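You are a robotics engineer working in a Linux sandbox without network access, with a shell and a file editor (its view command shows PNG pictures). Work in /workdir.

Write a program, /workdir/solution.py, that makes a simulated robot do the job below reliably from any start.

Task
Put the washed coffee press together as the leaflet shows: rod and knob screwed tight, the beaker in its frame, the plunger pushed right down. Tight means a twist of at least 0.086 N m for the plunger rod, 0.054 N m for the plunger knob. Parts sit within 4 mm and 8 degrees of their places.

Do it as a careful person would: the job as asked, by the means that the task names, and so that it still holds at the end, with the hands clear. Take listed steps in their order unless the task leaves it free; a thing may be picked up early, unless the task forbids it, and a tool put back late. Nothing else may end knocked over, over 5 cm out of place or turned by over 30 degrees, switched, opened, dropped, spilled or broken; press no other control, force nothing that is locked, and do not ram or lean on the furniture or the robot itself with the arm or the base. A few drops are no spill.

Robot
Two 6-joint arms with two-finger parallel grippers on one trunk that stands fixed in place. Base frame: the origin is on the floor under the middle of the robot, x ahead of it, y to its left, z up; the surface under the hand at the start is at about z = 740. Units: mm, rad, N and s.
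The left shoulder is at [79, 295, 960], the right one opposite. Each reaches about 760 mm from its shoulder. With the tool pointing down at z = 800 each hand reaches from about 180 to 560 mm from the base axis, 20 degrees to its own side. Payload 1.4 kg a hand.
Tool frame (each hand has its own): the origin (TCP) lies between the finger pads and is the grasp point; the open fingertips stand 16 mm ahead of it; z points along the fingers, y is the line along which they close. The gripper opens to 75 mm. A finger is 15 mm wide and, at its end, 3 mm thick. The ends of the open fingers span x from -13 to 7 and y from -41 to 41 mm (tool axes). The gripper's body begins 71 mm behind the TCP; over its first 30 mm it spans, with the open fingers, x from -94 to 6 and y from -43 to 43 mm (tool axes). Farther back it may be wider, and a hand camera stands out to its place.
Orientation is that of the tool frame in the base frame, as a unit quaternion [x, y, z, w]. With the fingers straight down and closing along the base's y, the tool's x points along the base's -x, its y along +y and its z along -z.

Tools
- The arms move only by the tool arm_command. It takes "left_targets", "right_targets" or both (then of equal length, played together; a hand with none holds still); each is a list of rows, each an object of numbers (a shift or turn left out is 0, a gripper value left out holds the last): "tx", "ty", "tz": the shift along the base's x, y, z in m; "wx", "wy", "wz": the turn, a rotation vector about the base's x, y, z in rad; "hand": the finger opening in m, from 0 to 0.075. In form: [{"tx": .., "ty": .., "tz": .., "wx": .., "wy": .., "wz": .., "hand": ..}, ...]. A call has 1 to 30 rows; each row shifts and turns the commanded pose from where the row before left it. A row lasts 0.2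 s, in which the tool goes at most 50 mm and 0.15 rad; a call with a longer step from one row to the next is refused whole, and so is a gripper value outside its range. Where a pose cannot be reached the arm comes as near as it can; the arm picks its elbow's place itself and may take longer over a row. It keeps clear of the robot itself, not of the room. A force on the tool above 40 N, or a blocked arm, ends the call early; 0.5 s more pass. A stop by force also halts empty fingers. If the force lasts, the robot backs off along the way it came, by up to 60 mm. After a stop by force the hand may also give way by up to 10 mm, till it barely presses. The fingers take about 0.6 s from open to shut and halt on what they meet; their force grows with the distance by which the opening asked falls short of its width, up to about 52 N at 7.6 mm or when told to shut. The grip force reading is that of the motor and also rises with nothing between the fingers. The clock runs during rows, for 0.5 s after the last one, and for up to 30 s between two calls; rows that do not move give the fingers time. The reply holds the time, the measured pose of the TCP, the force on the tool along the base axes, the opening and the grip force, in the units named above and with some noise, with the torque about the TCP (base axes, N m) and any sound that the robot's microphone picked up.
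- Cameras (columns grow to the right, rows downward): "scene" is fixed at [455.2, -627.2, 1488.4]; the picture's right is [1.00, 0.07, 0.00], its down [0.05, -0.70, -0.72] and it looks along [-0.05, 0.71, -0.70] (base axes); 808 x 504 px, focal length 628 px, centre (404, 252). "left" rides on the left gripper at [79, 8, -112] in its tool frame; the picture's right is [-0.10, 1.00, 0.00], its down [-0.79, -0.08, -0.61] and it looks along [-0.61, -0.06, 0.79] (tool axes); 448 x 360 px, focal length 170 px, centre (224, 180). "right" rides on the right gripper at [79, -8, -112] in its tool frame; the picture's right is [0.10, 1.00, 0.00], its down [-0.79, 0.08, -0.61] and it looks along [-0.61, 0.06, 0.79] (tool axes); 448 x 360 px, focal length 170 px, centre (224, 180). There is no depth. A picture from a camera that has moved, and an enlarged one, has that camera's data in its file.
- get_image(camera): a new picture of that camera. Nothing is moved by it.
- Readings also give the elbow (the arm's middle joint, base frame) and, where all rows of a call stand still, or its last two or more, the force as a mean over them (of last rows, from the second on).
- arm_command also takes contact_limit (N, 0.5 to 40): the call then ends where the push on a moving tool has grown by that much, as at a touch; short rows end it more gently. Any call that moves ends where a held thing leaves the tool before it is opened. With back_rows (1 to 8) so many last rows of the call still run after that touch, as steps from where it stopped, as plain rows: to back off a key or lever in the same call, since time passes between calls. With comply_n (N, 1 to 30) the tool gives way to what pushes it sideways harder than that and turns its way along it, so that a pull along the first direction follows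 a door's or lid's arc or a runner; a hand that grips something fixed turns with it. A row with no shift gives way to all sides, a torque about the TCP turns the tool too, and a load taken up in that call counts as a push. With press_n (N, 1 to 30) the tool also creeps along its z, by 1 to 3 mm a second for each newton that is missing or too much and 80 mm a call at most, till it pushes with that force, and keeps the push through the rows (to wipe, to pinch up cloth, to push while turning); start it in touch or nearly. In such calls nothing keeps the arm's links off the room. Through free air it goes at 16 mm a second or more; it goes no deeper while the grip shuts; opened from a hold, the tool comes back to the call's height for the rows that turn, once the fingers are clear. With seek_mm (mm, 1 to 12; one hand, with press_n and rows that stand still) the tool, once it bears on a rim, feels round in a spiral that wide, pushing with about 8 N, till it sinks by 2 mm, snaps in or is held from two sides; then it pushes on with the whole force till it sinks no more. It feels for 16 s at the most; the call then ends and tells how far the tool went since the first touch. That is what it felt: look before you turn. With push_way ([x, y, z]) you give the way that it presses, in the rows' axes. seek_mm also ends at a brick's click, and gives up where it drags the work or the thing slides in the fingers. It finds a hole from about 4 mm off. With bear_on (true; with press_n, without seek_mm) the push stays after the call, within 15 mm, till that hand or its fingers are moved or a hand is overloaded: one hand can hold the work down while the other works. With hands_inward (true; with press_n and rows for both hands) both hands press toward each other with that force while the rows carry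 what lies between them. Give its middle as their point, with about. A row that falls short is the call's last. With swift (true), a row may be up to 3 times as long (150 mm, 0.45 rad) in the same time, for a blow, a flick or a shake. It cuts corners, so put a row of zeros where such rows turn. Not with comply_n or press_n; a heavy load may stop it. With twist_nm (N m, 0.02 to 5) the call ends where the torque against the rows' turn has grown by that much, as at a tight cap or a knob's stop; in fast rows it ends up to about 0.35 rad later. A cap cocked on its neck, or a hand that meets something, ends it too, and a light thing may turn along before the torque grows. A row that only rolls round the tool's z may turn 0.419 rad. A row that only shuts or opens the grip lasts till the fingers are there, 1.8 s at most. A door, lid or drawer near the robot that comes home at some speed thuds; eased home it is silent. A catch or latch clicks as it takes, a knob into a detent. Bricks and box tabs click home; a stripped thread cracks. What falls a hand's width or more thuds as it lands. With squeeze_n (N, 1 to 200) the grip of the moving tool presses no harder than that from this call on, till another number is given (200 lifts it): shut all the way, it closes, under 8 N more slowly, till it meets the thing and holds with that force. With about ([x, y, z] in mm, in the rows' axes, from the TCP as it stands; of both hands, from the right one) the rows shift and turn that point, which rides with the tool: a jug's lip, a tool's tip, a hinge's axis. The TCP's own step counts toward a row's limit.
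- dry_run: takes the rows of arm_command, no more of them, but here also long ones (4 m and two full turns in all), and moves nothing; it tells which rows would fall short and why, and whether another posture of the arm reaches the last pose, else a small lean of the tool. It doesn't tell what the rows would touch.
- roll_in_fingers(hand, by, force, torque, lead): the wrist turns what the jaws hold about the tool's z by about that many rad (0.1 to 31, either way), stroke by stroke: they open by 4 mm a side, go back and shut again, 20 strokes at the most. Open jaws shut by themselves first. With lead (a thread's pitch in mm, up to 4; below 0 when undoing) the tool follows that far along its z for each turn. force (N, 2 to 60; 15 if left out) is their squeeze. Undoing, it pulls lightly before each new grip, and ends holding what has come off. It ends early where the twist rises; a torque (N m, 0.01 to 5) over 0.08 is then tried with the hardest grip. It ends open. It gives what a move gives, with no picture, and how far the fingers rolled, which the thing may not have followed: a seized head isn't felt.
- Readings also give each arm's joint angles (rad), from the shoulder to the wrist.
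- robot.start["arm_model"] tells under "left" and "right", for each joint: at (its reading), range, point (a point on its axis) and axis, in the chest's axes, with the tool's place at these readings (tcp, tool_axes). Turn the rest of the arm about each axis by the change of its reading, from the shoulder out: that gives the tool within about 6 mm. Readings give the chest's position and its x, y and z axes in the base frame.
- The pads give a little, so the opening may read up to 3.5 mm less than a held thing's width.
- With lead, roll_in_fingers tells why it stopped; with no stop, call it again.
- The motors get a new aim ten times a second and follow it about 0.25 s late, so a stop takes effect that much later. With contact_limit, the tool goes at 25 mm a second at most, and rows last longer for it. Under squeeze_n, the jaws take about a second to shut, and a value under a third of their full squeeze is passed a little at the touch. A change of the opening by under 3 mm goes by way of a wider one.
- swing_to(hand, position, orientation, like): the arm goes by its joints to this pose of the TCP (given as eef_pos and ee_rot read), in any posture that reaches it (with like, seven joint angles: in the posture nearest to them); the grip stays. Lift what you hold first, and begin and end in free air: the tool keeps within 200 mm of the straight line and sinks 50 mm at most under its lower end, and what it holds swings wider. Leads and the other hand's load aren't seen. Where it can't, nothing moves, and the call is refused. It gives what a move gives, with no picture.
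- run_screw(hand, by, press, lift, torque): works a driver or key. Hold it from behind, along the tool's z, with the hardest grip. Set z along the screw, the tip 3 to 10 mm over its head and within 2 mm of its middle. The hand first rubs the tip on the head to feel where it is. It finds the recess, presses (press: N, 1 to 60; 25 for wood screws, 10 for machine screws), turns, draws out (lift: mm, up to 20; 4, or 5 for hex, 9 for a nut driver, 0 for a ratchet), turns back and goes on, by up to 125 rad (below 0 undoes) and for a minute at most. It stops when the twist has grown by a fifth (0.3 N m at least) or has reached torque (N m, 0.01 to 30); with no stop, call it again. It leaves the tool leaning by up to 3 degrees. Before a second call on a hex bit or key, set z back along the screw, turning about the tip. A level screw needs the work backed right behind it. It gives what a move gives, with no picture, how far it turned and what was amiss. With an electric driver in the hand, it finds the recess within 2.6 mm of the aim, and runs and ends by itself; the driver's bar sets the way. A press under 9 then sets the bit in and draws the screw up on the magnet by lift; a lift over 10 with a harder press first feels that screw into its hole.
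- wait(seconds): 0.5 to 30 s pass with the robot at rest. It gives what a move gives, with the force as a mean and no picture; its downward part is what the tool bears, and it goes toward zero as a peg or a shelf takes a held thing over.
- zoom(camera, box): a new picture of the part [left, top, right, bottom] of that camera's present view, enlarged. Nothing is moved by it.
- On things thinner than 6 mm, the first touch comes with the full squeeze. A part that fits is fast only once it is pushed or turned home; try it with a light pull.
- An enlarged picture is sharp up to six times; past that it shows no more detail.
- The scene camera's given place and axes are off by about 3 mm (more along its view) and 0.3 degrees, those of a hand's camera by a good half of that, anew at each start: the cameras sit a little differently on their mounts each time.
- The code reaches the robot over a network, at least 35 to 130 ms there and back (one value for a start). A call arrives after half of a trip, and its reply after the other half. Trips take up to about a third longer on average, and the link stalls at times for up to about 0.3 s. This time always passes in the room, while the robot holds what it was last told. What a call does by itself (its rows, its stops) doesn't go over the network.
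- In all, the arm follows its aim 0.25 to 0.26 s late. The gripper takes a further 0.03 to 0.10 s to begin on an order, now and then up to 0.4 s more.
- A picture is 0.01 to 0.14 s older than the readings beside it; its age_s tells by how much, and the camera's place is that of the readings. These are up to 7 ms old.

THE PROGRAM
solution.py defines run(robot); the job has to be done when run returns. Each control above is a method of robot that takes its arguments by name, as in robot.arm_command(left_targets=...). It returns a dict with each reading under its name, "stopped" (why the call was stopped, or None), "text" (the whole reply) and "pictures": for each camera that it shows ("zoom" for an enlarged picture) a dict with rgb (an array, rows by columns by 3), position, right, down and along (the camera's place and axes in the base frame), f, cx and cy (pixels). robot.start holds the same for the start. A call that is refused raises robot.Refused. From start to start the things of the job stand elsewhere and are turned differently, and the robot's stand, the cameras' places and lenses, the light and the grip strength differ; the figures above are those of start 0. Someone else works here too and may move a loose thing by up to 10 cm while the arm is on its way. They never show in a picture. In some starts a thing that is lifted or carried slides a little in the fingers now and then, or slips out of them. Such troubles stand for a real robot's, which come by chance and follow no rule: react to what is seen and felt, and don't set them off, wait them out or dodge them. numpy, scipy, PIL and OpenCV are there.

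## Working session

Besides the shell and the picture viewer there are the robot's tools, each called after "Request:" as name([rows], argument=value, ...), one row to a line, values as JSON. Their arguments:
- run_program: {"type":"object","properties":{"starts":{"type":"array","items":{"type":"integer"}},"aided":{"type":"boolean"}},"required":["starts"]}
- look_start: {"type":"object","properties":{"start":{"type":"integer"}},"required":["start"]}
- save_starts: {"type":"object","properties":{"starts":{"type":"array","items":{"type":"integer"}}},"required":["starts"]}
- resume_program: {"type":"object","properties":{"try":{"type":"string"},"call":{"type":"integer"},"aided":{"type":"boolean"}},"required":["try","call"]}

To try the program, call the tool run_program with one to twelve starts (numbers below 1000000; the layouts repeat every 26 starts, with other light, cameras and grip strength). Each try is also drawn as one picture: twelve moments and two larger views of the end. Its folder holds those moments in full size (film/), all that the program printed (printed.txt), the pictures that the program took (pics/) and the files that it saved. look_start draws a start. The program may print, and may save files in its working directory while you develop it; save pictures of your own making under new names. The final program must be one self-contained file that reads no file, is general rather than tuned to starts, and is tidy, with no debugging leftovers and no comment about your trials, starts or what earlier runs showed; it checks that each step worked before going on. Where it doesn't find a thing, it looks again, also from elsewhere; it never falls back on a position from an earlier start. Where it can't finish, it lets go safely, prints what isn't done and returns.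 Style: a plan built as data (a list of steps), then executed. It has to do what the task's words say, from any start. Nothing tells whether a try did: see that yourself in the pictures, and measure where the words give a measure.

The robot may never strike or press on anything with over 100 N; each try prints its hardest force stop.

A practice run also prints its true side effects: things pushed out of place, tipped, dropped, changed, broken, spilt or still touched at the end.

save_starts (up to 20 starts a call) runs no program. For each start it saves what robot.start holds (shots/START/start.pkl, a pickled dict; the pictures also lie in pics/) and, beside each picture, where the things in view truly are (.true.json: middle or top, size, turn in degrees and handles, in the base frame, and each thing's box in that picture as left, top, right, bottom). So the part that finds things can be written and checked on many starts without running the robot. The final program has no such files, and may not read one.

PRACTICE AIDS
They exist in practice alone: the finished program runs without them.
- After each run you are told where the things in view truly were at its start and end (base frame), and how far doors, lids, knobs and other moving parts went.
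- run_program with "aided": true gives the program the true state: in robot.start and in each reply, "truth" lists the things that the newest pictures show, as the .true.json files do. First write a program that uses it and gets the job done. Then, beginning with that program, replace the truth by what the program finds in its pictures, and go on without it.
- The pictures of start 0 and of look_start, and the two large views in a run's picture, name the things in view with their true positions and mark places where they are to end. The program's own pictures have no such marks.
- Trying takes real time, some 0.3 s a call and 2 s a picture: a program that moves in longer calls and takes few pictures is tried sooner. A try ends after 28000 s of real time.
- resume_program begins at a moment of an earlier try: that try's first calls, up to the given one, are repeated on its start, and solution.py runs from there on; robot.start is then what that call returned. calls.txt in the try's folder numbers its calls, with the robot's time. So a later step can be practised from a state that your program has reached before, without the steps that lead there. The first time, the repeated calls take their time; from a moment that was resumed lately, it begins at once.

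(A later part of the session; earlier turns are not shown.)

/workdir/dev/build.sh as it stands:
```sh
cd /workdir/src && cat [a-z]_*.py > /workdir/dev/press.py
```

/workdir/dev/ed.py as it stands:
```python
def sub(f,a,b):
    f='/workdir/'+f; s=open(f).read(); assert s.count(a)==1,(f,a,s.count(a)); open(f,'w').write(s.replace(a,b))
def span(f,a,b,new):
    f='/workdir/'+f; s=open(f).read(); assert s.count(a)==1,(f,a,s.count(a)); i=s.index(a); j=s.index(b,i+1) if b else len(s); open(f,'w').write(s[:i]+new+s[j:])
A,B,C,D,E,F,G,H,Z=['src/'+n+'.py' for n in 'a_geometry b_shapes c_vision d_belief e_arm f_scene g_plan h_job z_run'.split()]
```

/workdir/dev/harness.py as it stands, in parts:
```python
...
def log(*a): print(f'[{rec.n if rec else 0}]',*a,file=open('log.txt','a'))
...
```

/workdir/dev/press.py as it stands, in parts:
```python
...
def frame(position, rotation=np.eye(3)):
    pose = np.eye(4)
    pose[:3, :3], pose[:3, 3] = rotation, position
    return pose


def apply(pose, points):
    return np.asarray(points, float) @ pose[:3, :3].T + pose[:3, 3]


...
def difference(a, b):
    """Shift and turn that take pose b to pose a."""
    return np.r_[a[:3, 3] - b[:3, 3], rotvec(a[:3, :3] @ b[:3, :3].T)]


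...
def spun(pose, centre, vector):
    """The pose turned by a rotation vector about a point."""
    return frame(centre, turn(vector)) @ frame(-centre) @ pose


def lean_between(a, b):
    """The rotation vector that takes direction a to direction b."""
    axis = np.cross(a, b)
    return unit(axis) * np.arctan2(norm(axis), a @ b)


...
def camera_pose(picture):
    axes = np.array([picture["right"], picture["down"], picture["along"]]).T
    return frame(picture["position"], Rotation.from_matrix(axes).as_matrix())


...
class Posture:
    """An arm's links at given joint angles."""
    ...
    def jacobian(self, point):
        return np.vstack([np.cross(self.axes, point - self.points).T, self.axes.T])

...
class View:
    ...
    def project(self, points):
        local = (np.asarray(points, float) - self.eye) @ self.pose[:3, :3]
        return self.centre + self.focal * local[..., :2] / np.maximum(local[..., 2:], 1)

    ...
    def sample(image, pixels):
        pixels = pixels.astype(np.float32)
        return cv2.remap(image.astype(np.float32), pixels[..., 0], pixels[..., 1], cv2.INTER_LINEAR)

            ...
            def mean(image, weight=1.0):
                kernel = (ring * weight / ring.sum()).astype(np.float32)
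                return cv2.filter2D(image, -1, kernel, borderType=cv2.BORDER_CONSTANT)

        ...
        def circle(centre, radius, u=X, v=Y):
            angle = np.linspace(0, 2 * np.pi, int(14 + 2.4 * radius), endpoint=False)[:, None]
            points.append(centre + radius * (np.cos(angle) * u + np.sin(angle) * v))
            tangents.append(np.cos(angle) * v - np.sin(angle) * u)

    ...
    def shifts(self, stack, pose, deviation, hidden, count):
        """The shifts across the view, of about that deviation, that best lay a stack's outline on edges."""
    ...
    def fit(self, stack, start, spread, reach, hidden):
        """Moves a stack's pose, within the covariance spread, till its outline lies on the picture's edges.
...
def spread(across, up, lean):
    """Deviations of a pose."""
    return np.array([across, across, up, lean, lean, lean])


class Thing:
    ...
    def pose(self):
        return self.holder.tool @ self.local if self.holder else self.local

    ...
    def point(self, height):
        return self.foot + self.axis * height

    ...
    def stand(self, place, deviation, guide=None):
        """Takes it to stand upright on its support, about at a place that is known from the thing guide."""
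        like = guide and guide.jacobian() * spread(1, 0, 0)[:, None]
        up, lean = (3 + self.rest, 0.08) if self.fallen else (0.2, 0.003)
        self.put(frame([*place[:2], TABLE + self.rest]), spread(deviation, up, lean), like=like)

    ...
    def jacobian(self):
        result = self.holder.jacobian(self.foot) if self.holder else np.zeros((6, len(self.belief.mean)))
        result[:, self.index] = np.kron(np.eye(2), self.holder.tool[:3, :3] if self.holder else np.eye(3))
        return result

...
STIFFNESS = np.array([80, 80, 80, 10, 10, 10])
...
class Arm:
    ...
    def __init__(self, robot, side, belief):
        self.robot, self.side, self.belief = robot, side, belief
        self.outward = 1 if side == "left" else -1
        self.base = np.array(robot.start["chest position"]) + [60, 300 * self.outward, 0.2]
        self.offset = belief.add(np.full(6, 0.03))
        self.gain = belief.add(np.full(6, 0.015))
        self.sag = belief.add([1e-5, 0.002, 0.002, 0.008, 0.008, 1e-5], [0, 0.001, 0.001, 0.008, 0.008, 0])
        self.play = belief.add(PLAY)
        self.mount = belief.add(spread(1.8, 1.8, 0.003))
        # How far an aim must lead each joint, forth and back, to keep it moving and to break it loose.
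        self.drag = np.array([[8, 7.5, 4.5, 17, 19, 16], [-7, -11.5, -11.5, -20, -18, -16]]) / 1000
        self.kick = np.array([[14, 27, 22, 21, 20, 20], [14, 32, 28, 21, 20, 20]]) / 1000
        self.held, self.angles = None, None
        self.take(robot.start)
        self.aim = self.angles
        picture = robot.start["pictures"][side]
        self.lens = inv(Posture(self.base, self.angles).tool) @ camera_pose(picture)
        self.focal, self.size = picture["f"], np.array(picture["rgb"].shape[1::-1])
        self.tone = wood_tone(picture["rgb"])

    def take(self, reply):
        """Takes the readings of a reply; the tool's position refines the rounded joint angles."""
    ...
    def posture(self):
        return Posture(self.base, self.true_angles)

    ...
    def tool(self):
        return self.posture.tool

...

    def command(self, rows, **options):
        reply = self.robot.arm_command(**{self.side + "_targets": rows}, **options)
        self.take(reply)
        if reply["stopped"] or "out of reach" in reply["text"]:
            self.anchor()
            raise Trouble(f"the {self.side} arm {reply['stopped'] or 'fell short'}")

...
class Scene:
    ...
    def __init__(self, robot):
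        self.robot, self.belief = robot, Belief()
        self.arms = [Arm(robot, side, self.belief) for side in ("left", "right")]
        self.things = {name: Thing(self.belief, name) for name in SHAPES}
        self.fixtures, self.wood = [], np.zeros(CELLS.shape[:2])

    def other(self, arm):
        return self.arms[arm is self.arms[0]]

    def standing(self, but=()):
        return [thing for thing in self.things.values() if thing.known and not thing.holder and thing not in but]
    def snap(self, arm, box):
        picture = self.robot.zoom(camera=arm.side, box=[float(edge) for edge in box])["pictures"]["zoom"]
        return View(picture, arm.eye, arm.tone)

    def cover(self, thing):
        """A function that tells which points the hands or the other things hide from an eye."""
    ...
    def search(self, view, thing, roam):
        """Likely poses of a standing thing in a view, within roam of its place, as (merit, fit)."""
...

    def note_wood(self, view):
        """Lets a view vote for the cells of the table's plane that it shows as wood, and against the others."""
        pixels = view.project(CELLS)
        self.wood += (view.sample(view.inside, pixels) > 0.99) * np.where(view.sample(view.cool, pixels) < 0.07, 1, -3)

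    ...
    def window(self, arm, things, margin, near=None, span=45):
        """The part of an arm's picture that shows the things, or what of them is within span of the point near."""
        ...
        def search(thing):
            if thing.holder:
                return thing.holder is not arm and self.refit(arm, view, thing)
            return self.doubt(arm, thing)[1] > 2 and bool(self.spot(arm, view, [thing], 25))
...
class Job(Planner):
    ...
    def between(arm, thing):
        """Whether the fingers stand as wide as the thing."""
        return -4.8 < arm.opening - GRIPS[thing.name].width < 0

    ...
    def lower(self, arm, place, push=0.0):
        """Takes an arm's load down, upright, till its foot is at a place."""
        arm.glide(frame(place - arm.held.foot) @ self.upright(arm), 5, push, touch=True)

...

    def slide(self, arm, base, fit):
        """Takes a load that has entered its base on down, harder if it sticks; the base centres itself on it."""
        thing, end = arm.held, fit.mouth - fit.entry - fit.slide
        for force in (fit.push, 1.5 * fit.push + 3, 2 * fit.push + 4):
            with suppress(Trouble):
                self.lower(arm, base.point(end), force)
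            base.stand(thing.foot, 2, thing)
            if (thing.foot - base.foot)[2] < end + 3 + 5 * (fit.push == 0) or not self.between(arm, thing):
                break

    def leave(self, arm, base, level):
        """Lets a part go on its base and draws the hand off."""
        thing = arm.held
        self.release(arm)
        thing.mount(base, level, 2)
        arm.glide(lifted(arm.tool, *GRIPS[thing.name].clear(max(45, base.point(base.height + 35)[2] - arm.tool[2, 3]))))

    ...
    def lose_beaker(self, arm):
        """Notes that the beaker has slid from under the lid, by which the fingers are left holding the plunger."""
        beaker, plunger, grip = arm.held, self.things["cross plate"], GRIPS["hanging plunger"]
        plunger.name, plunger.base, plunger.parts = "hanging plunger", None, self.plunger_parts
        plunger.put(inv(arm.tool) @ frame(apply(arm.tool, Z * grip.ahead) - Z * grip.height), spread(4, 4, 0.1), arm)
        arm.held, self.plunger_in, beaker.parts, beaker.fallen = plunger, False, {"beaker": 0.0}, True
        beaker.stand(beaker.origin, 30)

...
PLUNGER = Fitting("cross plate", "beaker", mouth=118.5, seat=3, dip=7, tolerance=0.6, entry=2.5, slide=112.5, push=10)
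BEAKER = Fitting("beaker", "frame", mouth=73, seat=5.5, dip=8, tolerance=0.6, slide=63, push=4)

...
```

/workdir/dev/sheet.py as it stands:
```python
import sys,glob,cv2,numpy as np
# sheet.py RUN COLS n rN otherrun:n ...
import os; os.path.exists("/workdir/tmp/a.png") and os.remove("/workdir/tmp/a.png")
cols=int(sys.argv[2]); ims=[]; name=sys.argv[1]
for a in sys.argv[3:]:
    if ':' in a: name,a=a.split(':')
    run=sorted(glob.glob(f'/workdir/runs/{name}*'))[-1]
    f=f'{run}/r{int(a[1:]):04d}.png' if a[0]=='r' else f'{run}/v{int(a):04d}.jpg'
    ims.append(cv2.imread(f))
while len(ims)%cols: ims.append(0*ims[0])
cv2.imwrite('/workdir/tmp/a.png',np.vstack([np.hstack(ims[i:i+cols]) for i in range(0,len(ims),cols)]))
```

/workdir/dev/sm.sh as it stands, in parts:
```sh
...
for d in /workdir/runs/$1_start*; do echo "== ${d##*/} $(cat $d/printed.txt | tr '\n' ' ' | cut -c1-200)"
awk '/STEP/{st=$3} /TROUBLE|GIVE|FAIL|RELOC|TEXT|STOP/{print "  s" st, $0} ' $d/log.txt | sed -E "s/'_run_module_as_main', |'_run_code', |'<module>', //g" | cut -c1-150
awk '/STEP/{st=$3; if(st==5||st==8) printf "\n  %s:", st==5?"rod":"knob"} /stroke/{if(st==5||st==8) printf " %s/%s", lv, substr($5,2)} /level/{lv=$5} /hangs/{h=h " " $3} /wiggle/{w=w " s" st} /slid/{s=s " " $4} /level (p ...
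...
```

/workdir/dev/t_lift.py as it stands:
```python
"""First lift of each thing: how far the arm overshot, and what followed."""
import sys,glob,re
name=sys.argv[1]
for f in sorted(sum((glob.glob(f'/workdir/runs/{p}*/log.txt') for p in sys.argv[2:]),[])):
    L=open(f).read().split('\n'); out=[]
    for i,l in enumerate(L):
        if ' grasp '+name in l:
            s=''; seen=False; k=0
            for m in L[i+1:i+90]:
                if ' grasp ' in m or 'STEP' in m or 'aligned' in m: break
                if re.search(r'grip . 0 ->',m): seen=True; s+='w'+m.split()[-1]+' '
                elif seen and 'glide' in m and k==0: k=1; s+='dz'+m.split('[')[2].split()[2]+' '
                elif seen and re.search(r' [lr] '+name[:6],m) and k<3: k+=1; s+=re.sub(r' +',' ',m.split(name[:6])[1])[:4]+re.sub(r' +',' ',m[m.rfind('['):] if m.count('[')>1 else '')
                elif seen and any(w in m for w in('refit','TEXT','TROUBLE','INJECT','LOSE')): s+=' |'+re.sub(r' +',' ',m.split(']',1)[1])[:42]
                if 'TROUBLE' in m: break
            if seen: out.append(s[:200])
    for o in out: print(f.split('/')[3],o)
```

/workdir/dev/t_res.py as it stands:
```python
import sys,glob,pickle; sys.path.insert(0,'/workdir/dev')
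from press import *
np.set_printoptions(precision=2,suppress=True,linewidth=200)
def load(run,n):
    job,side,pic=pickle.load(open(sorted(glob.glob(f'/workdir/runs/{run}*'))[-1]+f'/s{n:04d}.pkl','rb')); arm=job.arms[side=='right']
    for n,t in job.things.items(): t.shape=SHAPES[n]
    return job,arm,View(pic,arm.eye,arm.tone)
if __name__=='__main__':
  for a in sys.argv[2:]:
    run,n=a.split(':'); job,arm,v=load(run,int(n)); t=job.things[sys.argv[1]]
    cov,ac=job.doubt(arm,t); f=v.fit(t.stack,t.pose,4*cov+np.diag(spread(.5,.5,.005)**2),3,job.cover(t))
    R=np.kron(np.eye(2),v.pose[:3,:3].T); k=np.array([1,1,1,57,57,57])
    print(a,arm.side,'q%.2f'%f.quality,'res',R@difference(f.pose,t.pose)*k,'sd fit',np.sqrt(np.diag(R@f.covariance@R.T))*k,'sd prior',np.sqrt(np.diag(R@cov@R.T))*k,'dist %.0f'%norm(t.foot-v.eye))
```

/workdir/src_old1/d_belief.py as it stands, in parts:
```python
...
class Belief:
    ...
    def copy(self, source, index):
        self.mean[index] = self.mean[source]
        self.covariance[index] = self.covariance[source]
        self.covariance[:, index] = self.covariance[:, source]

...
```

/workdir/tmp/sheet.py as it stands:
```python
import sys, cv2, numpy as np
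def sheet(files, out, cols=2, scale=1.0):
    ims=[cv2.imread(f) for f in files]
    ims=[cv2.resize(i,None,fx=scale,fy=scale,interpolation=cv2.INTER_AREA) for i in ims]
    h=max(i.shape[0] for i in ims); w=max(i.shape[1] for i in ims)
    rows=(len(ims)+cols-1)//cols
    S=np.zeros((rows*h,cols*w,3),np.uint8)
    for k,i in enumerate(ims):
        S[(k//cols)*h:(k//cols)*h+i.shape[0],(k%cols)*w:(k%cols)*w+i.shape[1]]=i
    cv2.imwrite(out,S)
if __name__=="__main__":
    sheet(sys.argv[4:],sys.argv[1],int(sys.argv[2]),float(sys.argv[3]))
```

View /workdir/tmp/a.png

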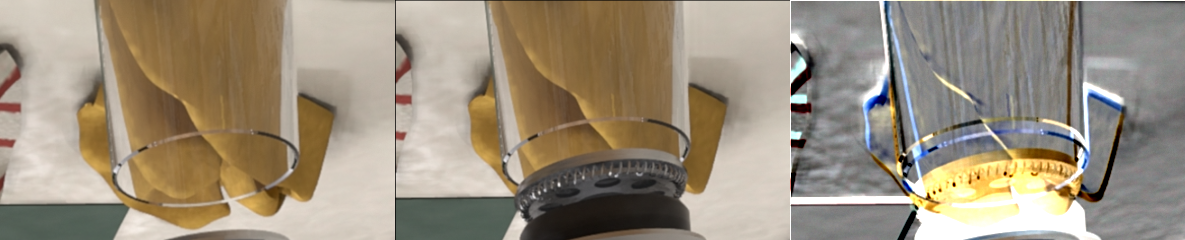

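```bash
cd /workdir/dev; cat ../runs/050_start15/pics/905_zoom.json; echo; cat > t_creep.py <<'E'
"""How far the reported camera pose is from the one that the program believed (readings only)."""
from t_res import *
import json,os
for run in sorted(glob.glob('/workdir/runs/'+sys.argv[1]+'*')):
    js=sorted(glob.glob(run+'/pics/*_zoom.json'),key=lambda f:int(os.path.basename(f).split('_')[0])); ss=sorted(glob.glob(run+'/s[0-9]*.pkl')); out=[]
    for j,s in zip(js,ss):
        job,side,pic=pickle.load(open(s,'rb')); a=job.arms[side=='right']; d=json.load(open(j)); d=d.get('camera',d)
        e=difference(camera_pose({k:np.array(v) for k,v in d.items() if k in('position','right','down','along')}),Posture(a.base,a.angles).tool@a.lens)
        out.append((int(s[-8:-4]),norm(e[:3]),1000*norm(e[3:])))
    o=np.array(out); print(run[-12:],len(js),len(ss),'median',np.median(o[:,1:],0),'90%',np.percentile(o[:,1:],90,0),'max',o[o[:,1].argmax()],o[o[:,2].argmax()])
    if len(sys.argv)>2: print(o[(o[:,0]>=int(sys.argv[2]))&(o[:,0]<=int(sys.argv[3]))].T)
E
python3 t_creep.py 050_start15 503 570; python3 t_creep.py 050
```

```text
{"position": [226.5, -160.6, 805.9], "right": [0.3913, 0.9202, 0.0091], "down": [-0.2848, 0.1117, 0.9521], "along": [0.8752, -0.3751, 0.3058], "f": 284.3, "cx": 221.4, "cy": 254.2, "age_s": 0.033}
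/050_start15 293 293 median [0.92 2.16] 90% [ 3.65 11.3 ] max [677.     4.9   14.08] [671.     4.84  14.09]
[[503.   506.   507.   508.   510.   511.   518.   519.   520.   521.   524.   525.   530.   531.   533.   534.   536.   537.   539.   540.   542.   543.   545.   546.   548.   549.   556.   557.
  560.   561.   566.   567.   569.   570.  ]
 [  0.74   1.24   1.24   0.8    1.05   0.95   1.11   0.67   1.22   0.67   1.34   0.71   1.82   0.81   1.95   0.86   2.2    0.99   2.41   0.77   2.63   0.87   2.7    0.43   2.83   0.95   3.23   0.92
    3.37   0.93   3.59   0.71   3.66   0.63]
 [  2.33   1.9    1.98   2.78   2.65   2.42   4.8    1.71   4.95   1.72   5.65   2.13   6.69   1.52   7.01   2.17   7.65   2.05   8.04   2.84   8.65   2.78   9.01   1.83   9.19   2.12  10.04   2.01
   10.28   1.96  10.8    2.1   11.09   1.57]]
/050_start13 156 156 median [0.78 2.11] 90% [1.26 3.6 ] max [550.     2.17   3.89] [370.     1.13   5.27]
/050_start14 175 175 median [0.85 1.93] 90% [1.41 3.12] max [472.     1.7    3.29] [278.     0.84   9.17]
/050_start15 293 293 median [0.92 2.16] 90% [ 3.65 11.3 ] max [677.     4.9   14.08] [671.     4.84  14.09]
/050_start16 168 168 median [0.74 1.67] 90% [1.73 2.9 ] max [363.     2.77   6.53] [363.     2.77   6.53]
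/050_start17 169 169 median [0.85 2.04] 90% [1.24 3.73] max [298.     2.4    9.17] [298.     2.4    9.17]
/050_start18 176 176 median [0.79 1.72] 90% [1.29 3.42] max [408.     1.53   3.93] [596.     1.33   4.44]
/050_start19 159 159 median [0.91 2.64] 90% [1.23 4.86] max [296.     1.86   3.62] [362.     1.24   7.12]
/050_start20 170 170 median [0.74 1.57] 90% [1.3  2.24] max [385.     1.58   0.55] [378.     0.93   3.39]
/050_start21 140 140 median [0.9  1.76] 90% [1.29 2.66] max [85.    1.55  1.33] [402.     1.3    7.46]
/050_start22 214 214 median [0.61 1.46] 90% [1.28 3.23] max [408.     1.93   5.71] [408.     1.93   5.71]
/050_start23 157 157 median [0.67 1.65] 90% [1.18 2.63] max [326.     2.09   2.35] [21.    0.76  3.36]
/050_start24 346 346 median [0.74 1.8 ] 90% [1.15 2.62] max [602.     2.08   3.89] [646.     1.32   8.65]
```

```bash
cd /workdir; grep -H -E "TROUBLE.*(left the tool|out of the hand)" runs/0[345]*/log.txt | sed -E "s/'_run_module_as_main', |'_run_code', |'<module>', //g; s/; the commanded pose is now the measured one//; s/runs.//; s/.log.txt//" | cut -c1-210 | head -30
cat > solution.py <<'E'
def run(robot):
    r=robot.zoom(camera='left',box=[0,0,224,180]); print(list(r)); print(r['left_joint angles'],r['right_eef_pos'],r['right_opening'])
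E
```

```text
035_start61:[114] TROUBLE the left arm stopped in row 10 (left hand): the held thing left the tool ['stack', 'insert', 'present', 'pick', 'close_on', 'glide', 'follow', 'send', 'command']
042_start109:[816] TROUBLE the beaker is out of the hand ['<lambda>', 'dip', 'align', 'watch', 'check_hold']
043_start116:[560] TROUBLE the beaker is out of the hand ['seat_beaker', 'stack', 'insert', '<lambda>', 'dip', 'align', 'watch', 'check_hold']
050_start24:[623] TROUBLE the beaker is out of the hand ['seat_beaker', 'stack', 'insert', '<lambda>', 'dip', 'align', 'watch', 'check_hold']
050_start24:[638] TROUBLE the left arm stopped in row 15 (right hand): the held thing left the tool ['put_back', 'set_down', 'carry', 'retire', 'follow', 'send', 'command']
050_start24:[646] TROUBLE the plunger is out of the hand ['seat_beaker', 'sink_plunger', 'insert', '<lambda>', 'dip', 'align', 'watch', 'check_hold']
```

Request:
run_program(starts=[0], aided=true)

```text
start 0: the program crashed; ended at 0 s after 1 calls; force stops 0; side effects: none; picture: runs/051_start0/film.png
truly, at the start (base frame, mm): cross plate middle [410.0, -49.0, 749.0], turned -40.0 degrees; mesh disc middle [283.0, 26.0, 759.0], turned -48.0 degrees; spring plate middle [354.0, 90.0, 760.0], turned -48.0 degrees; press lid middle [450.0, -192.0, 759.0], turned 143.0 degrees; glass beaker middle [654.0, 23.0, 799.0], turned 171.0 degrees; press frame middle [494.0, 72.0, 793.0], turned 39.0 degrees; plunger rod middle [413.0, 143.0, 822.0], turned -138.0 degrees; plunger knob middle [494.0, -112.0, 752.0], turned 78.0 degrees; drying board middle [343.0, 80.0, 749.0], turned -48.0 degrees; leaflet middle [549.0, 326.0, 873.0], turned -49.0 degrees; pizza box lid flap middle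 [182.0, 292.0, 741.0], turned to 0.0 degrees (shut 90.0, open 0.0); pizza box left lid wing middle [181.0, 447.0, 741.0], turned to 0.0 degrees (shut 90.0, open 0.0); pizza box lid middle [101.0, 372.0, 741.0], turned to 0.0 degrees (shut 90.0, open 0.0)
truly, at the end (base frame, mm): cross plate middle [410.0, -49.0, 749.0], turned -40.0 degrees; mesh disc middle [283.0, 26.0, 759.0], turned -48.0 degrees; spring plate middle [354.0, 90.0, 760.0], turned -48.0 degrees; press lid middle [450.0, -192.0, 759.0], turned 143.0 degrees; glass beaker middle [654.0, 23.0, 799.0], turned 171.0 degrees; press frame middle [494.0, 72.0, 793.0], turned 39.0 degrees; plunger rod middle [413.0, 143.0, 822.0], turned -138.0 degrees; plunger knob middle [494.0, -112.0, 752.0], turned 78.0 degrees; drying board middle [343.0, 80.0, 749.0], turned -48.0 degrees; leaflet middle [549.0, 326.0, 873.0], turned -49.0 degrees; pizza box lid flap middle [182.0, 292.0, 741.0], turned to 0.0 degrees (shut 90.0, open 0.0); pizza box left lid wing middle [181.0, 447.0, 741.0], turned to 0.0 degrees (shut 90.0, open 0.0); pizza box lid middle [101.0, 372.0, 741.0], turned to 0.0 degrees (shut 90.0, open 0.0)
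truly, parts that move: pizza box lid flap turns from 90 (shut) to 0 (open) degrees: 0 at the start, 0 to 0 on the way, 0 at the end; pizza box left lid wing turns from 90 (shut) to 0 (open) degrees: 0 at the start, 0 to 0 on the way, 0 at the end; pizza box lid turns from 90 (shut) to 0 (open) degrees: 0 at the start, 0 to 0 on the way, 0 at the end
['stopped', 'text', '2.00 times; it has an f, cx and cy of its own', 'truth', 'pictures']
Traceback (most recent call last):
  File "solution.py", line 2, in run
    r=robot.zoom(camera='left',box=[0,0,224,180]); print(list(r)); print(r['left_joint angles'],r['right_eef_pos'],r['right_opening'])
                                                                         ~^^^^^^^^^^^^^^^^^^^^^
KeyError: 'left_joint angles'
```

```bash
cd /workdir/dev; python3 - <<'E'
from ed import *
import re
for f in (F,G,H,'dev/hooks.py','dev/inject.py','dev/x_plunge.py'):
    s=open('/workdir/'+f).read(); s2=re.sub(r'(?:self|job)\.other\((\w+)\)',r'\1.other',s); open('/workdir/'+f,'w').write(s2)
sub(F,'''
    def other(self, arm):
        return self.arms[arm is self.arms[0]]
''','')
sub(F,'''        self.things = {name''','''        self.arms[1].other, self.arms[0].other = self.arms
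        self.things = {name''')
sub(E,'self.held, self.angles = None, None','self.other, self.held, self.angles = None, None, None')
sub(E,'''    def command(self, rows, **options):
        reply = self.robot.arm_command(**{self.side + "_targets": rows}, **options)
        self.take(reply)
''','''    def command(self, rows, **options):
        """Plays rows and takes the readings of both arms, since the one at rest creeps."""
        reply = self.robot.arm_command(**{self.side + "_targets": rows}, **options)
        self.take(reply)
        self.other.take(reply)
''')
span(H,'    def slide(self','    def leave(','''    def slide(self, arm, base, fit):
        """Takes a load that has entered its base on down, then pushes it home; the base centres itself on it."""
        thing, end = arm.held, fit.mouth - fit.entry - fit.slide
        for force in (0, fit.push, 1.5 * fit.push + 3, 2 * fit.push + 4):
            with suppress(Trouble):
                self.lower(arm, base.point(end), force)
            base.stand(thing.foot, 2, thing)
            home = force >= fit.push and (thing.foot - base.foot)[2] < end + (3 if fit.push else 8)
            if home or not self.between(arm, thing):
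                break

''')
sub(Z,'slide=63, push=4','slide=65, push=3')
E
grep -n "support" ../src/*.py; grep -n "other" ../src/g_plan.py; cat mock.py
cat > ../solution.py <<'E'
def run(robot):
    for k in range(5):
        r=robot.arm_command(right_targets=[{'tx':0.0}]); print(r['left_joint angles'],r['left_eef_pos'],r['left_opening'],r['left_moment'],r['left_wrist_force'])
E
```

```text
../src/d_belief.py:103:        """Takes it to stand upright on its support, about at a place that is known from the thing guide."""
../src/e_arm.py:51:        self.support = reply[self.side + "_wrist_force"][2]
25:    """Finds poses and ways that keep the arms clear of the things and of each other."""
31:        the table and the fixtures too, but for those that rise beside a fallen thing. With alone, the other arm is
34:        others = [column for thing in self.standing(touching) for column in thing.columns()]
39:        loose = others + (beside if touching else self.fixtures)
40:        for_links, for_fingers = np.array(others + near + handles + self.fixtures), np.array(loose + handles)
42:        other = arm.other
43:        facing = np.vstack(other.balls(other.home if alone else other.true_angles, other.opening)[:2])
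44:        if other.held and not alone:
45:            facing = np.vstack([facing, other.held.balls(other.held.pose)])
162:            self.retire(arm.other)
179:        centre, other = points.mean(0), arm.other
180:        gap, back = self.gauge(arm, arm.opening, sink=45), inv(other.tool)
196:                hidden = [hidden_by_hand(other.opening, apply(back, points), apply(back, eye))]
208:        columns = [column for other in self.standing([thing]) for column in other.columns() + other.handle_columns()]
210:        table, among = self.table(), cv2.convexHull(np.float32([other.foot[:2] for other in self.standing()]))
"""Plans offline from true layouts, with an ideal robot."""
import pickle,glob,json,sys
import press as P; from press import *
from vis import true_base
SHORT={'cross plate':'cross','mesh disc':'mesh','spring plate':'spring'}
def layout(s):
    th={}
    for f in glob.glob(f'/workdir/shots/{s}/**/*.true.json',recursive=True):
        d=json.load(open(f)); th.update({t['name']:t for t in (d['things'] if isinstance(d,dict) else d)})
    return th
class Fake:
    class Refused(Exception): pass
def make(s):
    r=Fake(); r.start=pickle.load(open(f'/workdir/shots/{s}/start.pkl','rb')); job=Job(r); th=layout(s)
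    for n,t in job.things.items():
        t.put(frame([*true_base(th,SHORT.get(n,n))[:2],TABLE+t.shape.rest]),spread(.3,.1,.003)); t.merit=2
    a=np.radians(th['press frame']['yaw']); job.things['frame'].handle=np.array([np.cos(a),np.sin(a),0])
    job.seek=lambda *a:None; job.survey()
    job.wood[:]=CELLS[...,0]>min(t.foot[0] for t in job.things.values())-40
    for arm in job.arms: arm.note(arm.home)
    return job
```

Request:
run_program(starts=[0], aided=true)

```text
start 0: the program ran to its end; ended at 4 s after 5 calls; force stops 0; side effects: none; picture: runs/052_start0/film.png
truly, at the start (base frame, mm): cross plate middle [410.0, -49.0, 749.0], turned -40.0 degrees; mesh disc middle [283.0, 26.0, 759.0], turned -48.0 degrees; spring plate middle [354.0, 90.0, 760.0], turned -48.0 degrees; press lid middle [450.0, -192.0, 759.0], turned 143.0 degrees; glass beaker middle [654.0, 23.0, 799.0], turned 171.0 degrees; press frame middle [494.0, 72.0, 793.0], turned 39.0 degrees; plunger rod middle [413.0, 143.0, 822.0], turned -138.0 degrees; plunger knob middle [494.0, -112.0, 752.0], turned 78.0 degrees; drying board middle [343.0, 80.0, 749.0], turned -48.0 degrees; leaflet middle [549.0, 326.0, 873.0], turned -49.0 degrees; pizza box lid flap middle [182.0, 292.0, 741.0], turned to 0.0 degrees (shut 90.0, open 0.0); pizza box left lid wing middle [181.0, 447.0, 741.0], turned to 0.0 degrees (shut 90.0, open 0.0); pizza box lid middle [101.0, 372.0, 741.0], turned to 0.0 degrees (shut 90.0, open 0.0)
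truly, at the end (base frame, mm): cross plate middle [410.0, -49.0, 749.0], turned -40.0 degrees; mesh disc middle [283.0, 26.0, 759.0], turned -48.0 degrees; spring plate middle [354.0, 90.0, 760.0], turned -48.0 degrees; press lid middle [450.0, -192.0, 759.0], turned 143.0 degrees; glass beaker middle [654.0, 23.0, 799.0], turned 171.0 degrees; press frame middle [494.0, 72.0, 793.0], turned 39.0 degrees; plunger rod middle [413.0, 143.0, 822.0], turned -138.0 degrees; plunger knob middle [494.0, -112.0, 752.0], turned 78.0 degrees; drying board middle [343.0, 80.0, 749.0], turned -48.0 degrees; leaflet middle [549.0, 326.0, 873.0], turned -49.0 degrees; pizza box lid flap middle [182.0, 292.0, 741.0], turned to 0.0 degrees (shut 90.0, open 0.0); pizza box left lid wing middle [181.0, 447.0, 741.0], turned to 0.0 degrees (shut 90.0, open 0.0); pizza box lid middle [101.0, 372.0, 741.0], turned to 0.0 degrees (shut 90.0, open 0.0)
truly, parts that move: pizza box lid flap turns from 90 (shut) to 0 (open) degrees: 0 at the start, 0 to 0 on the way, 0 at the end; pizza box left lid wing turns from 90 (shut) to 0 (open) degrees: 0 at the start, 0 to 0 on the way, 0 at the end; pizza box lid turns from 90 (shut) to 0 (open) degrees: 0 at the start, 0 to 0 on the way, 0 at the end
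[0.251, 0.192, 0.0, 1.539, 1.401, 1.58, 0.243] [330.1, 221.4, 998.4] 75.0 [0.0, -0.05, -0.01] [0.4, 0.5, 0.7]
[0.251, 0.192, 0.0, 1.539, 1.401, 1.58, 0.243] [330.1, 221.4, 998.4] 75.0 [0.02, -0.02, 0.01] [0.1, 0.4, 0.5]
[0.251, 0.192, 0.0, 1.539, 1.401, 1.58, 0.243] [330.1, 221.4, 998.4] 75.0 [0.01, 0.0, 0.0] [0.6, 0.5, 0.2]
[0.251, 0.192, 0.0, 1.539, 1.401, 1.58, 0.243] [330.1, 221.4, 998.4] 75.0 [0.0, 0.02, -0.01] [0.3, 0.0, -0.2]
[0.251, 0.192, 0.0, 1.539, 1.401, 1.58, 0.243] [330.1, 221.4, 998.4] 75.0 [0.0, -0.02, 0.01] [-0.3, 0.8, -0.1]
```

```bash
cd /workdir; for n in plunger lid rod knob; do echo -n "$n: "; python3 dev/t_lift.py $n 040 050 | grep -o 'dz[-0-9.]*' | tr -d 'dz' | sort -n | tr '\n' ' '; echo; done; cd dev; python3 - <<'E'
from t_res import *
import re
for run in sorted(glob.glob('/workdir/runs/050*')):
    L=open(run+'/log.txt').read().split('\n'); out=''
    for name in ('plunger','beaker'):
        i=[k for k,l in enumerate(L) if ' grasp '+name in l][0]
        i=next(k for k in range(i,len(L)) if re.search(r'grip . 0 ->',L[k])); tr=next(l for l in L[i:] if 'travel' in l); n=int(tr[1:tr.index(']')])+1
        g=next((l for l in L[i+2:] if 'glide' in l),'[[')
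        j,a,v=load(run[14:],n); J=a.posture.jacobian(a.tool[:3,3])[2]
        out+=' %s c %.1f mm/N F %.1f lift %s down %s |'%(name[:2],(J**2/STIFFNESS).sum()/1000,a.support,L[i+1].split('[')[2].split()[2],g.split('[')[2].split()[2])
    print(run[-2:],out)
E
```

```text
plunger: -2.6 -1.9 -0.4 -0.4 -0.4 0.3 0.8 0.8 0.8 0.9 1. 1.3 1.4 1.7 1.8 2.7 3.1 5.9 
lid: -0.3 -0.2 -0.1 0.8 0.8 1. 1. 1. 1.3 1.4 1.5 2.2 2.6 3.8 4. 5.6 
rod: -0.7 -0.6 0.2 0.7 0.9 1.2 1.5 1.7 1.8 1.8 1.9 2.4 2.8 2.9 2.9 3.1 
knob: -1.3 -0.6 0.1 0.3 0.7 0.9 1. 1. 1.2 1.4 1.5 1.5 1.8 2.1 2.3 4.4 
13  pl c 3.4 mm/N F -1.4 lift 0.9 down -1.6 | be c 9.1 mm/N F -1.8 lift 1.7 down 3.6 |
14  pl c 4.0 mm/N F 1.9 lift 0.8 down -1.1 | be c 9.2 mm/N F -2.7 lift 1.5 down 1.1 |
15  pl c 6.0 mm/N F 0.5 lift 1.7 down 0.4 | be c 5.0 mm/N F -3.3 lift 4.9 down -1. |
16  pl c 4.3 mm/N F -1.2 lift 2.7 down 0.6 | be c 8.2 mm/N F -2.9 lift 3.3 down 2.6 |
17  pl c 4.4 mm/N F -3.1 lift -1.9 down -2.5 | be c 9.1 mm/N F -2.8 lift 4.2 down 0.9 |
18  pl c 5.8 mm/N F -1.1 lift -0.4 down 2.1 | be c 12.1 mm/N F -2.1 lift 12.7 down 7.1 |
19  pl c 3.8 mm/N F -2.7 lift -0.4 down -2.3 | be c 7.6 mm/N F -2.9 lift 3. down 0. |
20  pl c 3.5 mm/N F -2.2 lift 1.4 down 0.2 | be c 9.1 mm/N F -2.7 lift 9.7 down 1.9 |
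21  pl c 4.4 mm/N F -2.0 lift 0.8 down -1.9 | be c 9.2 mm/N F -3.8 lift 10.6 down -0.6 |
22  pl c 4.3 mm/N F -4.6 lift -0.4 down -1.7 | be c 5.9 mm/N F -2.4 lift 2.9 down -4.8 |
23  pl c 4.6 mm/N F 2.2 lift 3.1 down 1.7 | be c 10.5 mm/N F -1.9 lift 11.1 down 1.2 |
24  pl c 8.1 mm/N F 0.8 lift 1. down 0.7 | be c 8.6 mm/N F -0.7 lift 7.1 down -4.6 |
```

```bash
cd /workdir; a=""; for s in 13 16 18 20 21 23; do n=$(awk '/grasp beaker/{p=1} p&&/grip . 0/{q=1} q&&/ [lr] beaker/{print $1; exit}' runs/050_start$s/log.txt | tr -d '[]'); a="$a 050_start$s:$n"; done; echo $a; python3 dev/sheet.py x 3 $a
```

```text
050_start13:510 050_start16:555 050_start18:568 050_start20:557 050_start21:457 050_start23:523
```

View /workdir/tmp/a.png

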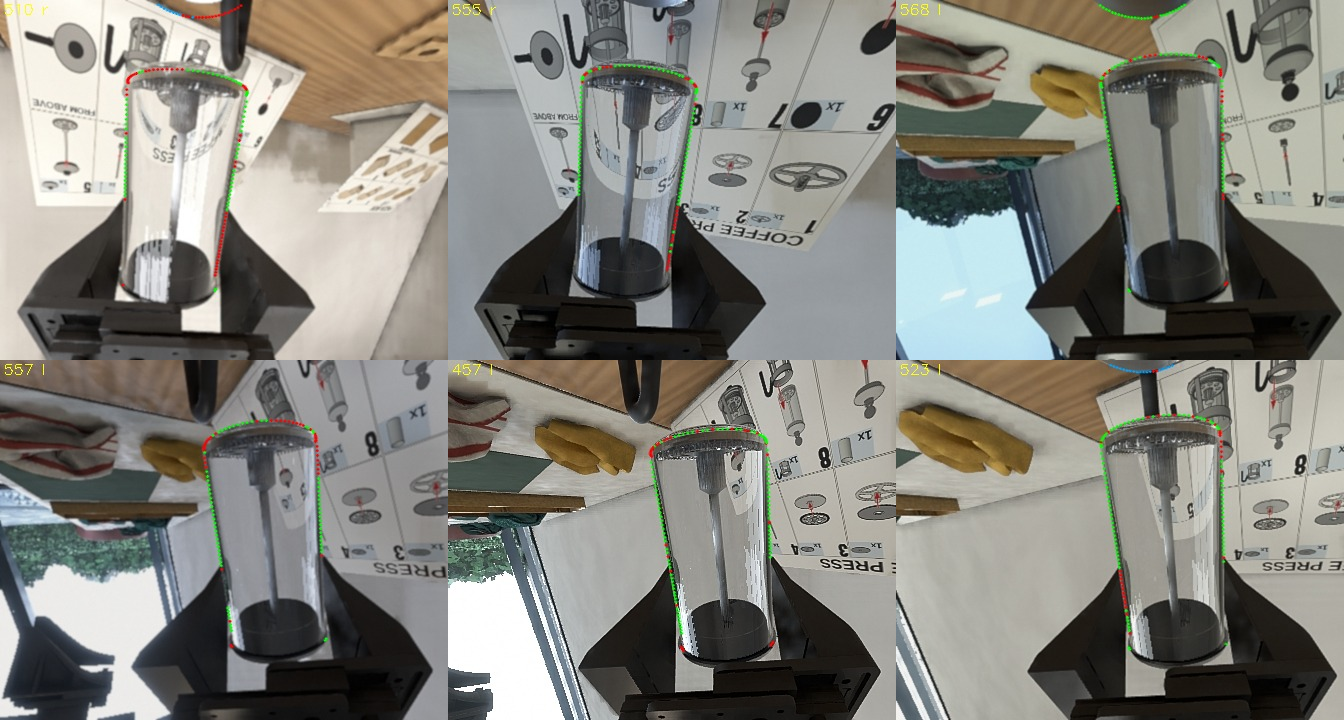

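```bash
cd /workdir/dev; python3 - <<'E'
from ed import *
sub(F,'''    def note_wood(self''','''    def lid_drop(self, arm):
        """How far under its place the lid's black underside shows, from below, to the hand that holds the beaker."""
        view, drops = self.snap(arm, self.window(arm, [arm.held], 3)), np.arange(0, 40, 2)
        disc = arm.held.point(112) + [(x, y, 0) for x, y in product(range(-27, 28, 6), repeat=2) if np.hypot(x, y) < 29]
        bright = view.sample(view.colour[..., 0], view.project(disc - drops[:, None, None] * Z))
        return drops[np.argmin(np.log(np.clip(bright, 0.1, 1)).mean(1) + drops / 150)]

    def note_wood(self''')
sub(E,'''        self.support = reply[self.side + "_wrist_force"][2]
''','')
sub('dev/hooks.py',"st={}\n","st={}\nArm.support=0\nwrap(Arm,'take',lambda r,s,reply:setattr(s,'support',reply[s.side+'_wrist_force'][2]))\nwrap(Scene,'lid_drop',lambda r,s,a:log('LID DROP',r,a.opening))\n")
E
sh build.sh; python3 - <<'E'
from t_res import *
for run in sorted(glob.glob('/workdir/runs/050*')+glob.glob('/workdir/runs/04[0-3]*')):
    out=[];last=-99
    for f in sorted(glob.glob(run+'/s[0-9]*.pkl'))[-130:]:
        n=int(f[-8:-4])
        try: j,a,v=load(run[14:],n)
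        except Exception as e: continue
        if a.held and a.held.name=='beaker' and 'lid' in a.held.parts and 0<v.project(a.held.point(125))[1]<360 and n>last+15:
            last=n; j.snap=lambda *x:v; r=[]
            for up in (0,15,15):
                j.belief.mean[a.held.index][:3]+=a.tool[:3,:3].T@(Z*up); r.append(int(j.lid_drop(a)))
            out.append((n,r))
    print(run[14:],out)
E
```

```text
040_start79 [(506, [0, 0, 0])]
040_start83 [(587, [0, 4, 0])]
040_start86 [(509, [2, 0, 0])]
040_start90 [(519, [2, 0, 0])]
041_start105 [(593, [0, 0, 0])]
041_start109 [(557, [0, 0, 0])]
041_start111 [(522, [6, 0, 0]), (584, [8, 22, 0]), (603, [6, 0, 0])]
041_start115 [(595, [2, 2, 0])]
042_start109 []
042_start110 [(728, [0, 4, 0]), (766, [0, 0, 0]), (802, [0, 2, 0])]
042_start113 [(709, [8, 24, 0]), (740, [0, 0, 18]), (762, [0, 0, 0])]
042_start115 [(698, [0, 0, 0]), (740, [4, 2, 2]), (760, [0, 0, 0])]
043_start116 [(554, [20, 36, 0]), (647, [8, 2, 0])]
043_start135 [(562, [0, 2, 2])]
050_start13 [(510, [0, 0, 0])]
050_start14 [(551, [6, 0, 0])]
050_start15 [(797, [0, 2, 0])]
050_start16 [(555, [0, 0, 0])]
050_start17 [(566, [0, 2, 0])]
050_start18 [(568, [0, 0, 0])]
050_start19 [(505, [0, 0, 0])]
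050_start20 [(557, [0, 0, 0])]
050_start21 [(457, [0, 0, 0])]
050_start22 [(647, [0, 0, 0]), (676, [0, 2, 0]), (694, [0, 0, 0])]
050_start23 [(523, [0, 0, 0])]
050_start24 []
```

```bash
cd /workdir/dev; cat > t_lid.py <<'E'
from t_res import *
ims=[]
for run,n in (('050_start16',555),('050_start21',457),('041_start111',584),('042_start113',709),('043_start116',554),('050_start24',617)):
    j,a,v=load(run,n); hs=np.arange(60,135,5.); side=a.tool[:3,1]
    pts=np.array([[a.held.point(h)+side*o for o in(-20,-15,-10,10,15,20)] for h in hs])
    b=np.median(v.sample(v.colour[...,0],v.project(pts)),1); print(run,n,b)
    im=v.rgb.copy()
    for u in v.project(pts[::2]).reshape(-1,2): cv2.circle(im,tuple(u.astype(int).tolist()),1,(255,0,0),-1)
    ims.append(im)
cv2.imwrite('/workdir/tmp/a.png',np.vstack([np.hstack(ims[:3]),np.hstack(ims[3:])])[...,::-1])
E
python3 t_lid.py
```

```text
050_start16 555 [1.93 1.72 1.64 1.64 1.62 1.65 1.72 1.08 0.45 0.44 0.49 0.52 0.49 0.49 0.47]
050_start21 457 [1.4  1.4  1.4  1.41 1.41 1.42 1.43 0.55 0.39 0.39 0.39 0.4  0.4  0.38 0.37]
041_start111 584 [1.1  1.09 1.1  1.11 0.26 0.25 0.25 0.28 0.27 0.26 0.26 0.11 0.59 1.11 1.11]
042_start113 709 [1.08 1.08 1.07 1.09 0.43 0.26 0.26 0.28 0.27 0.27 0.34 0.33 1.09 1.11 1.08]
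043_start116 554 [1.62 1.55 1.4  0.03 0.02 0.17 0.15 0.06 0.03 0.5  0.86 1.41 1.42 1.41 1.36]
050_start24 617 [0.54 0.02 0.02 0.06 0.08 0.06 0.07 0.03 0.24 1.53 1.53 1.57 1.56 1.57 1.56]
```

View /workdir/tmp/a.png

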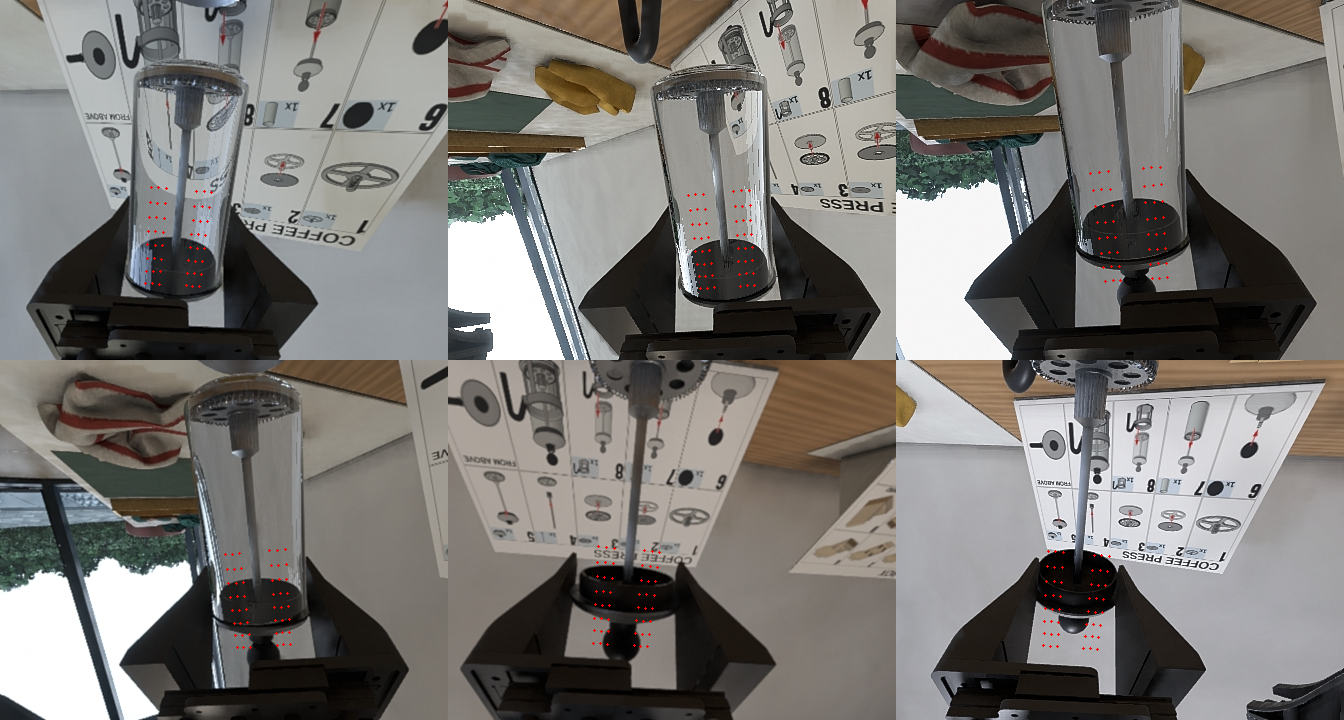

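```bash
cd /workdir/dev; python3 - <<'E'
from ed import *
span(F,'    def lid_drop(self','    def note_wood(self','''    def lid_drop(self, arm):
        """How far under its place the lid's black underside shows, from below, to the hand that holds the beaker."""
        view, drops = self.snap(arm, self.window(arm, [arm.held], 3)), np.arange(0, 80, 2)
        points = [[arm.held.point(133 - drop) + arm.tool[:3, 1] * aside for aside in (-20, -15, -10, 10, 15, 20)]
                  for drop in drops]
        bright = np.clip(np.median(view.sample(view.colour[..., 0], view.project(points)), 1), 0, 1)
        bands = np.convolve(bright + drops / 200, np.ones(18), "valid")
        return drops[bands.argmin()]

''')
E
sh build.sh; python3 - <<'E'
from t_res import *
import time
res=[]
for run in sorted(glob.glob('/workdir/runs/050*')+glob.glob('/workdir/runs/04[0-3]*')):
    out=[];last=-99
    for f in sorted(glob.glob(run+'/s[0-9]*.pkl'))[110:]:
        n=int(f[-8:-4])
        try: j,a,v=load(run[14:],n)
        except Exception as e: continue
        if a.held and a.held.name=='beaker' and 'lid' in a.held.parts and 0<v.project(a.held.point(135))[1]<360 and n>last+15:
            last=n; j.snap=lambda *x:v; out.append(int(j.lid_drop(a)))
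    res.append(run[14:].replace('_start',':')+str(out))
print(*res)
ims=[]
for run,n in (('050_start24',617),('043_start116',554)):
  for lid in (111,None):
    j,a,v=load(run,n); j.lose_beaker(a); p=a.held; p.parts=dict(p.parts)
    if lid: p.parts['lid']=lid
    else: del p.parts['lid']
    tool,hidden=a.tool,j.cover(p); t0=time.time()
    poses=[frame(-Z*d)@spun(p.pose,tool[:3,3],tool[:3,1]*t) for d,t in product((-14,0,14),np.linspace(-.4,.4,11))]
    fits=[v.fit(p.stack,frame(s)@P,np.diag(spread(6,6,.05)**2),2,hidden) for P in poses for s in v.shifts(p.stack,P,5,hidden,1)]
    fits=sorted(filter(None,fits),key=lambda f:-f.quality)
    print(run,lid,time.time()-t0,[('%.2f'%f.quality,(57*lean_between(Z,f.pose[:3,2])@tool[:3,1]).round()) for f in fits[:4]],apply(inv(tool),apply(fits[0].pose,Z*122)))
    im=v.rgb.copy()
    for u,w in zip(v.project(fits[0].points),fits[0].weights): cv2.circle(im,tuple(u.astype(int).tolist()),0,(0,255,0) if w>.4 else (255,0,0),-1)
    ims.append(im)
cv2.imwrite('/workdir/tmp/a.png',np.vstack([np.hstack(ims[:2]),np.hstack(ims[2:])])[...,::-1])
E
```

```text
040:79[0] 040:83[0] 040:86[0] 040:90[0] 041:105[0] 041:109[0] 041:111[0, 16, 2] 041:115[0] 042:109[0, 0, 38] 042:110[0, 0, 0] 042:113[18, 0, 0] 042:115[0, 0, 0] 043:116[26, 0] 043:135[0] 050:13[0] 050:14[0] 050:15[0] 050:16[0] 050:17[0] 050:18[0] 050:19[0] 050:20[0] 050:21[0] 050:22[0, 0, 0] 050:23[0] 050:24[34]
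050_start24 111 1.8240702152252197 [('0.40', np.float64(18.0)), ('0.31', np.float64(3.0)), ('0.31', np.float64(21.0)), ('0.31', np.float64(20.0))] [-10.71   0.13  18.51]
050_start24 None 1.4494342803955078 [('0.38', np.float64(12.0)), ('0.36', np.float64(17.0)), ('0.34', np.float64(7.0)), ('0.34', np.float64(13.0))] [-8.46  0.11 20.57]
043_start116 111 1.8208556175231934 [('0.43', np.float64(1.0)), ('0.40', np.float64(-1.0)), ('0.39', np.float64(3.0)), ('0.33', np.float64(5.0))] [-8.44 -0.33 -1.49]
043_start116 None 1.5329022407531738 [('0.44', np.float64(1.0)), ('0.44', np.float64(1.0)), ('0.44', np.float64(1.0)), ('0.40', np.float64(2.0))] [-8.8  -0.38 -2.28]
```

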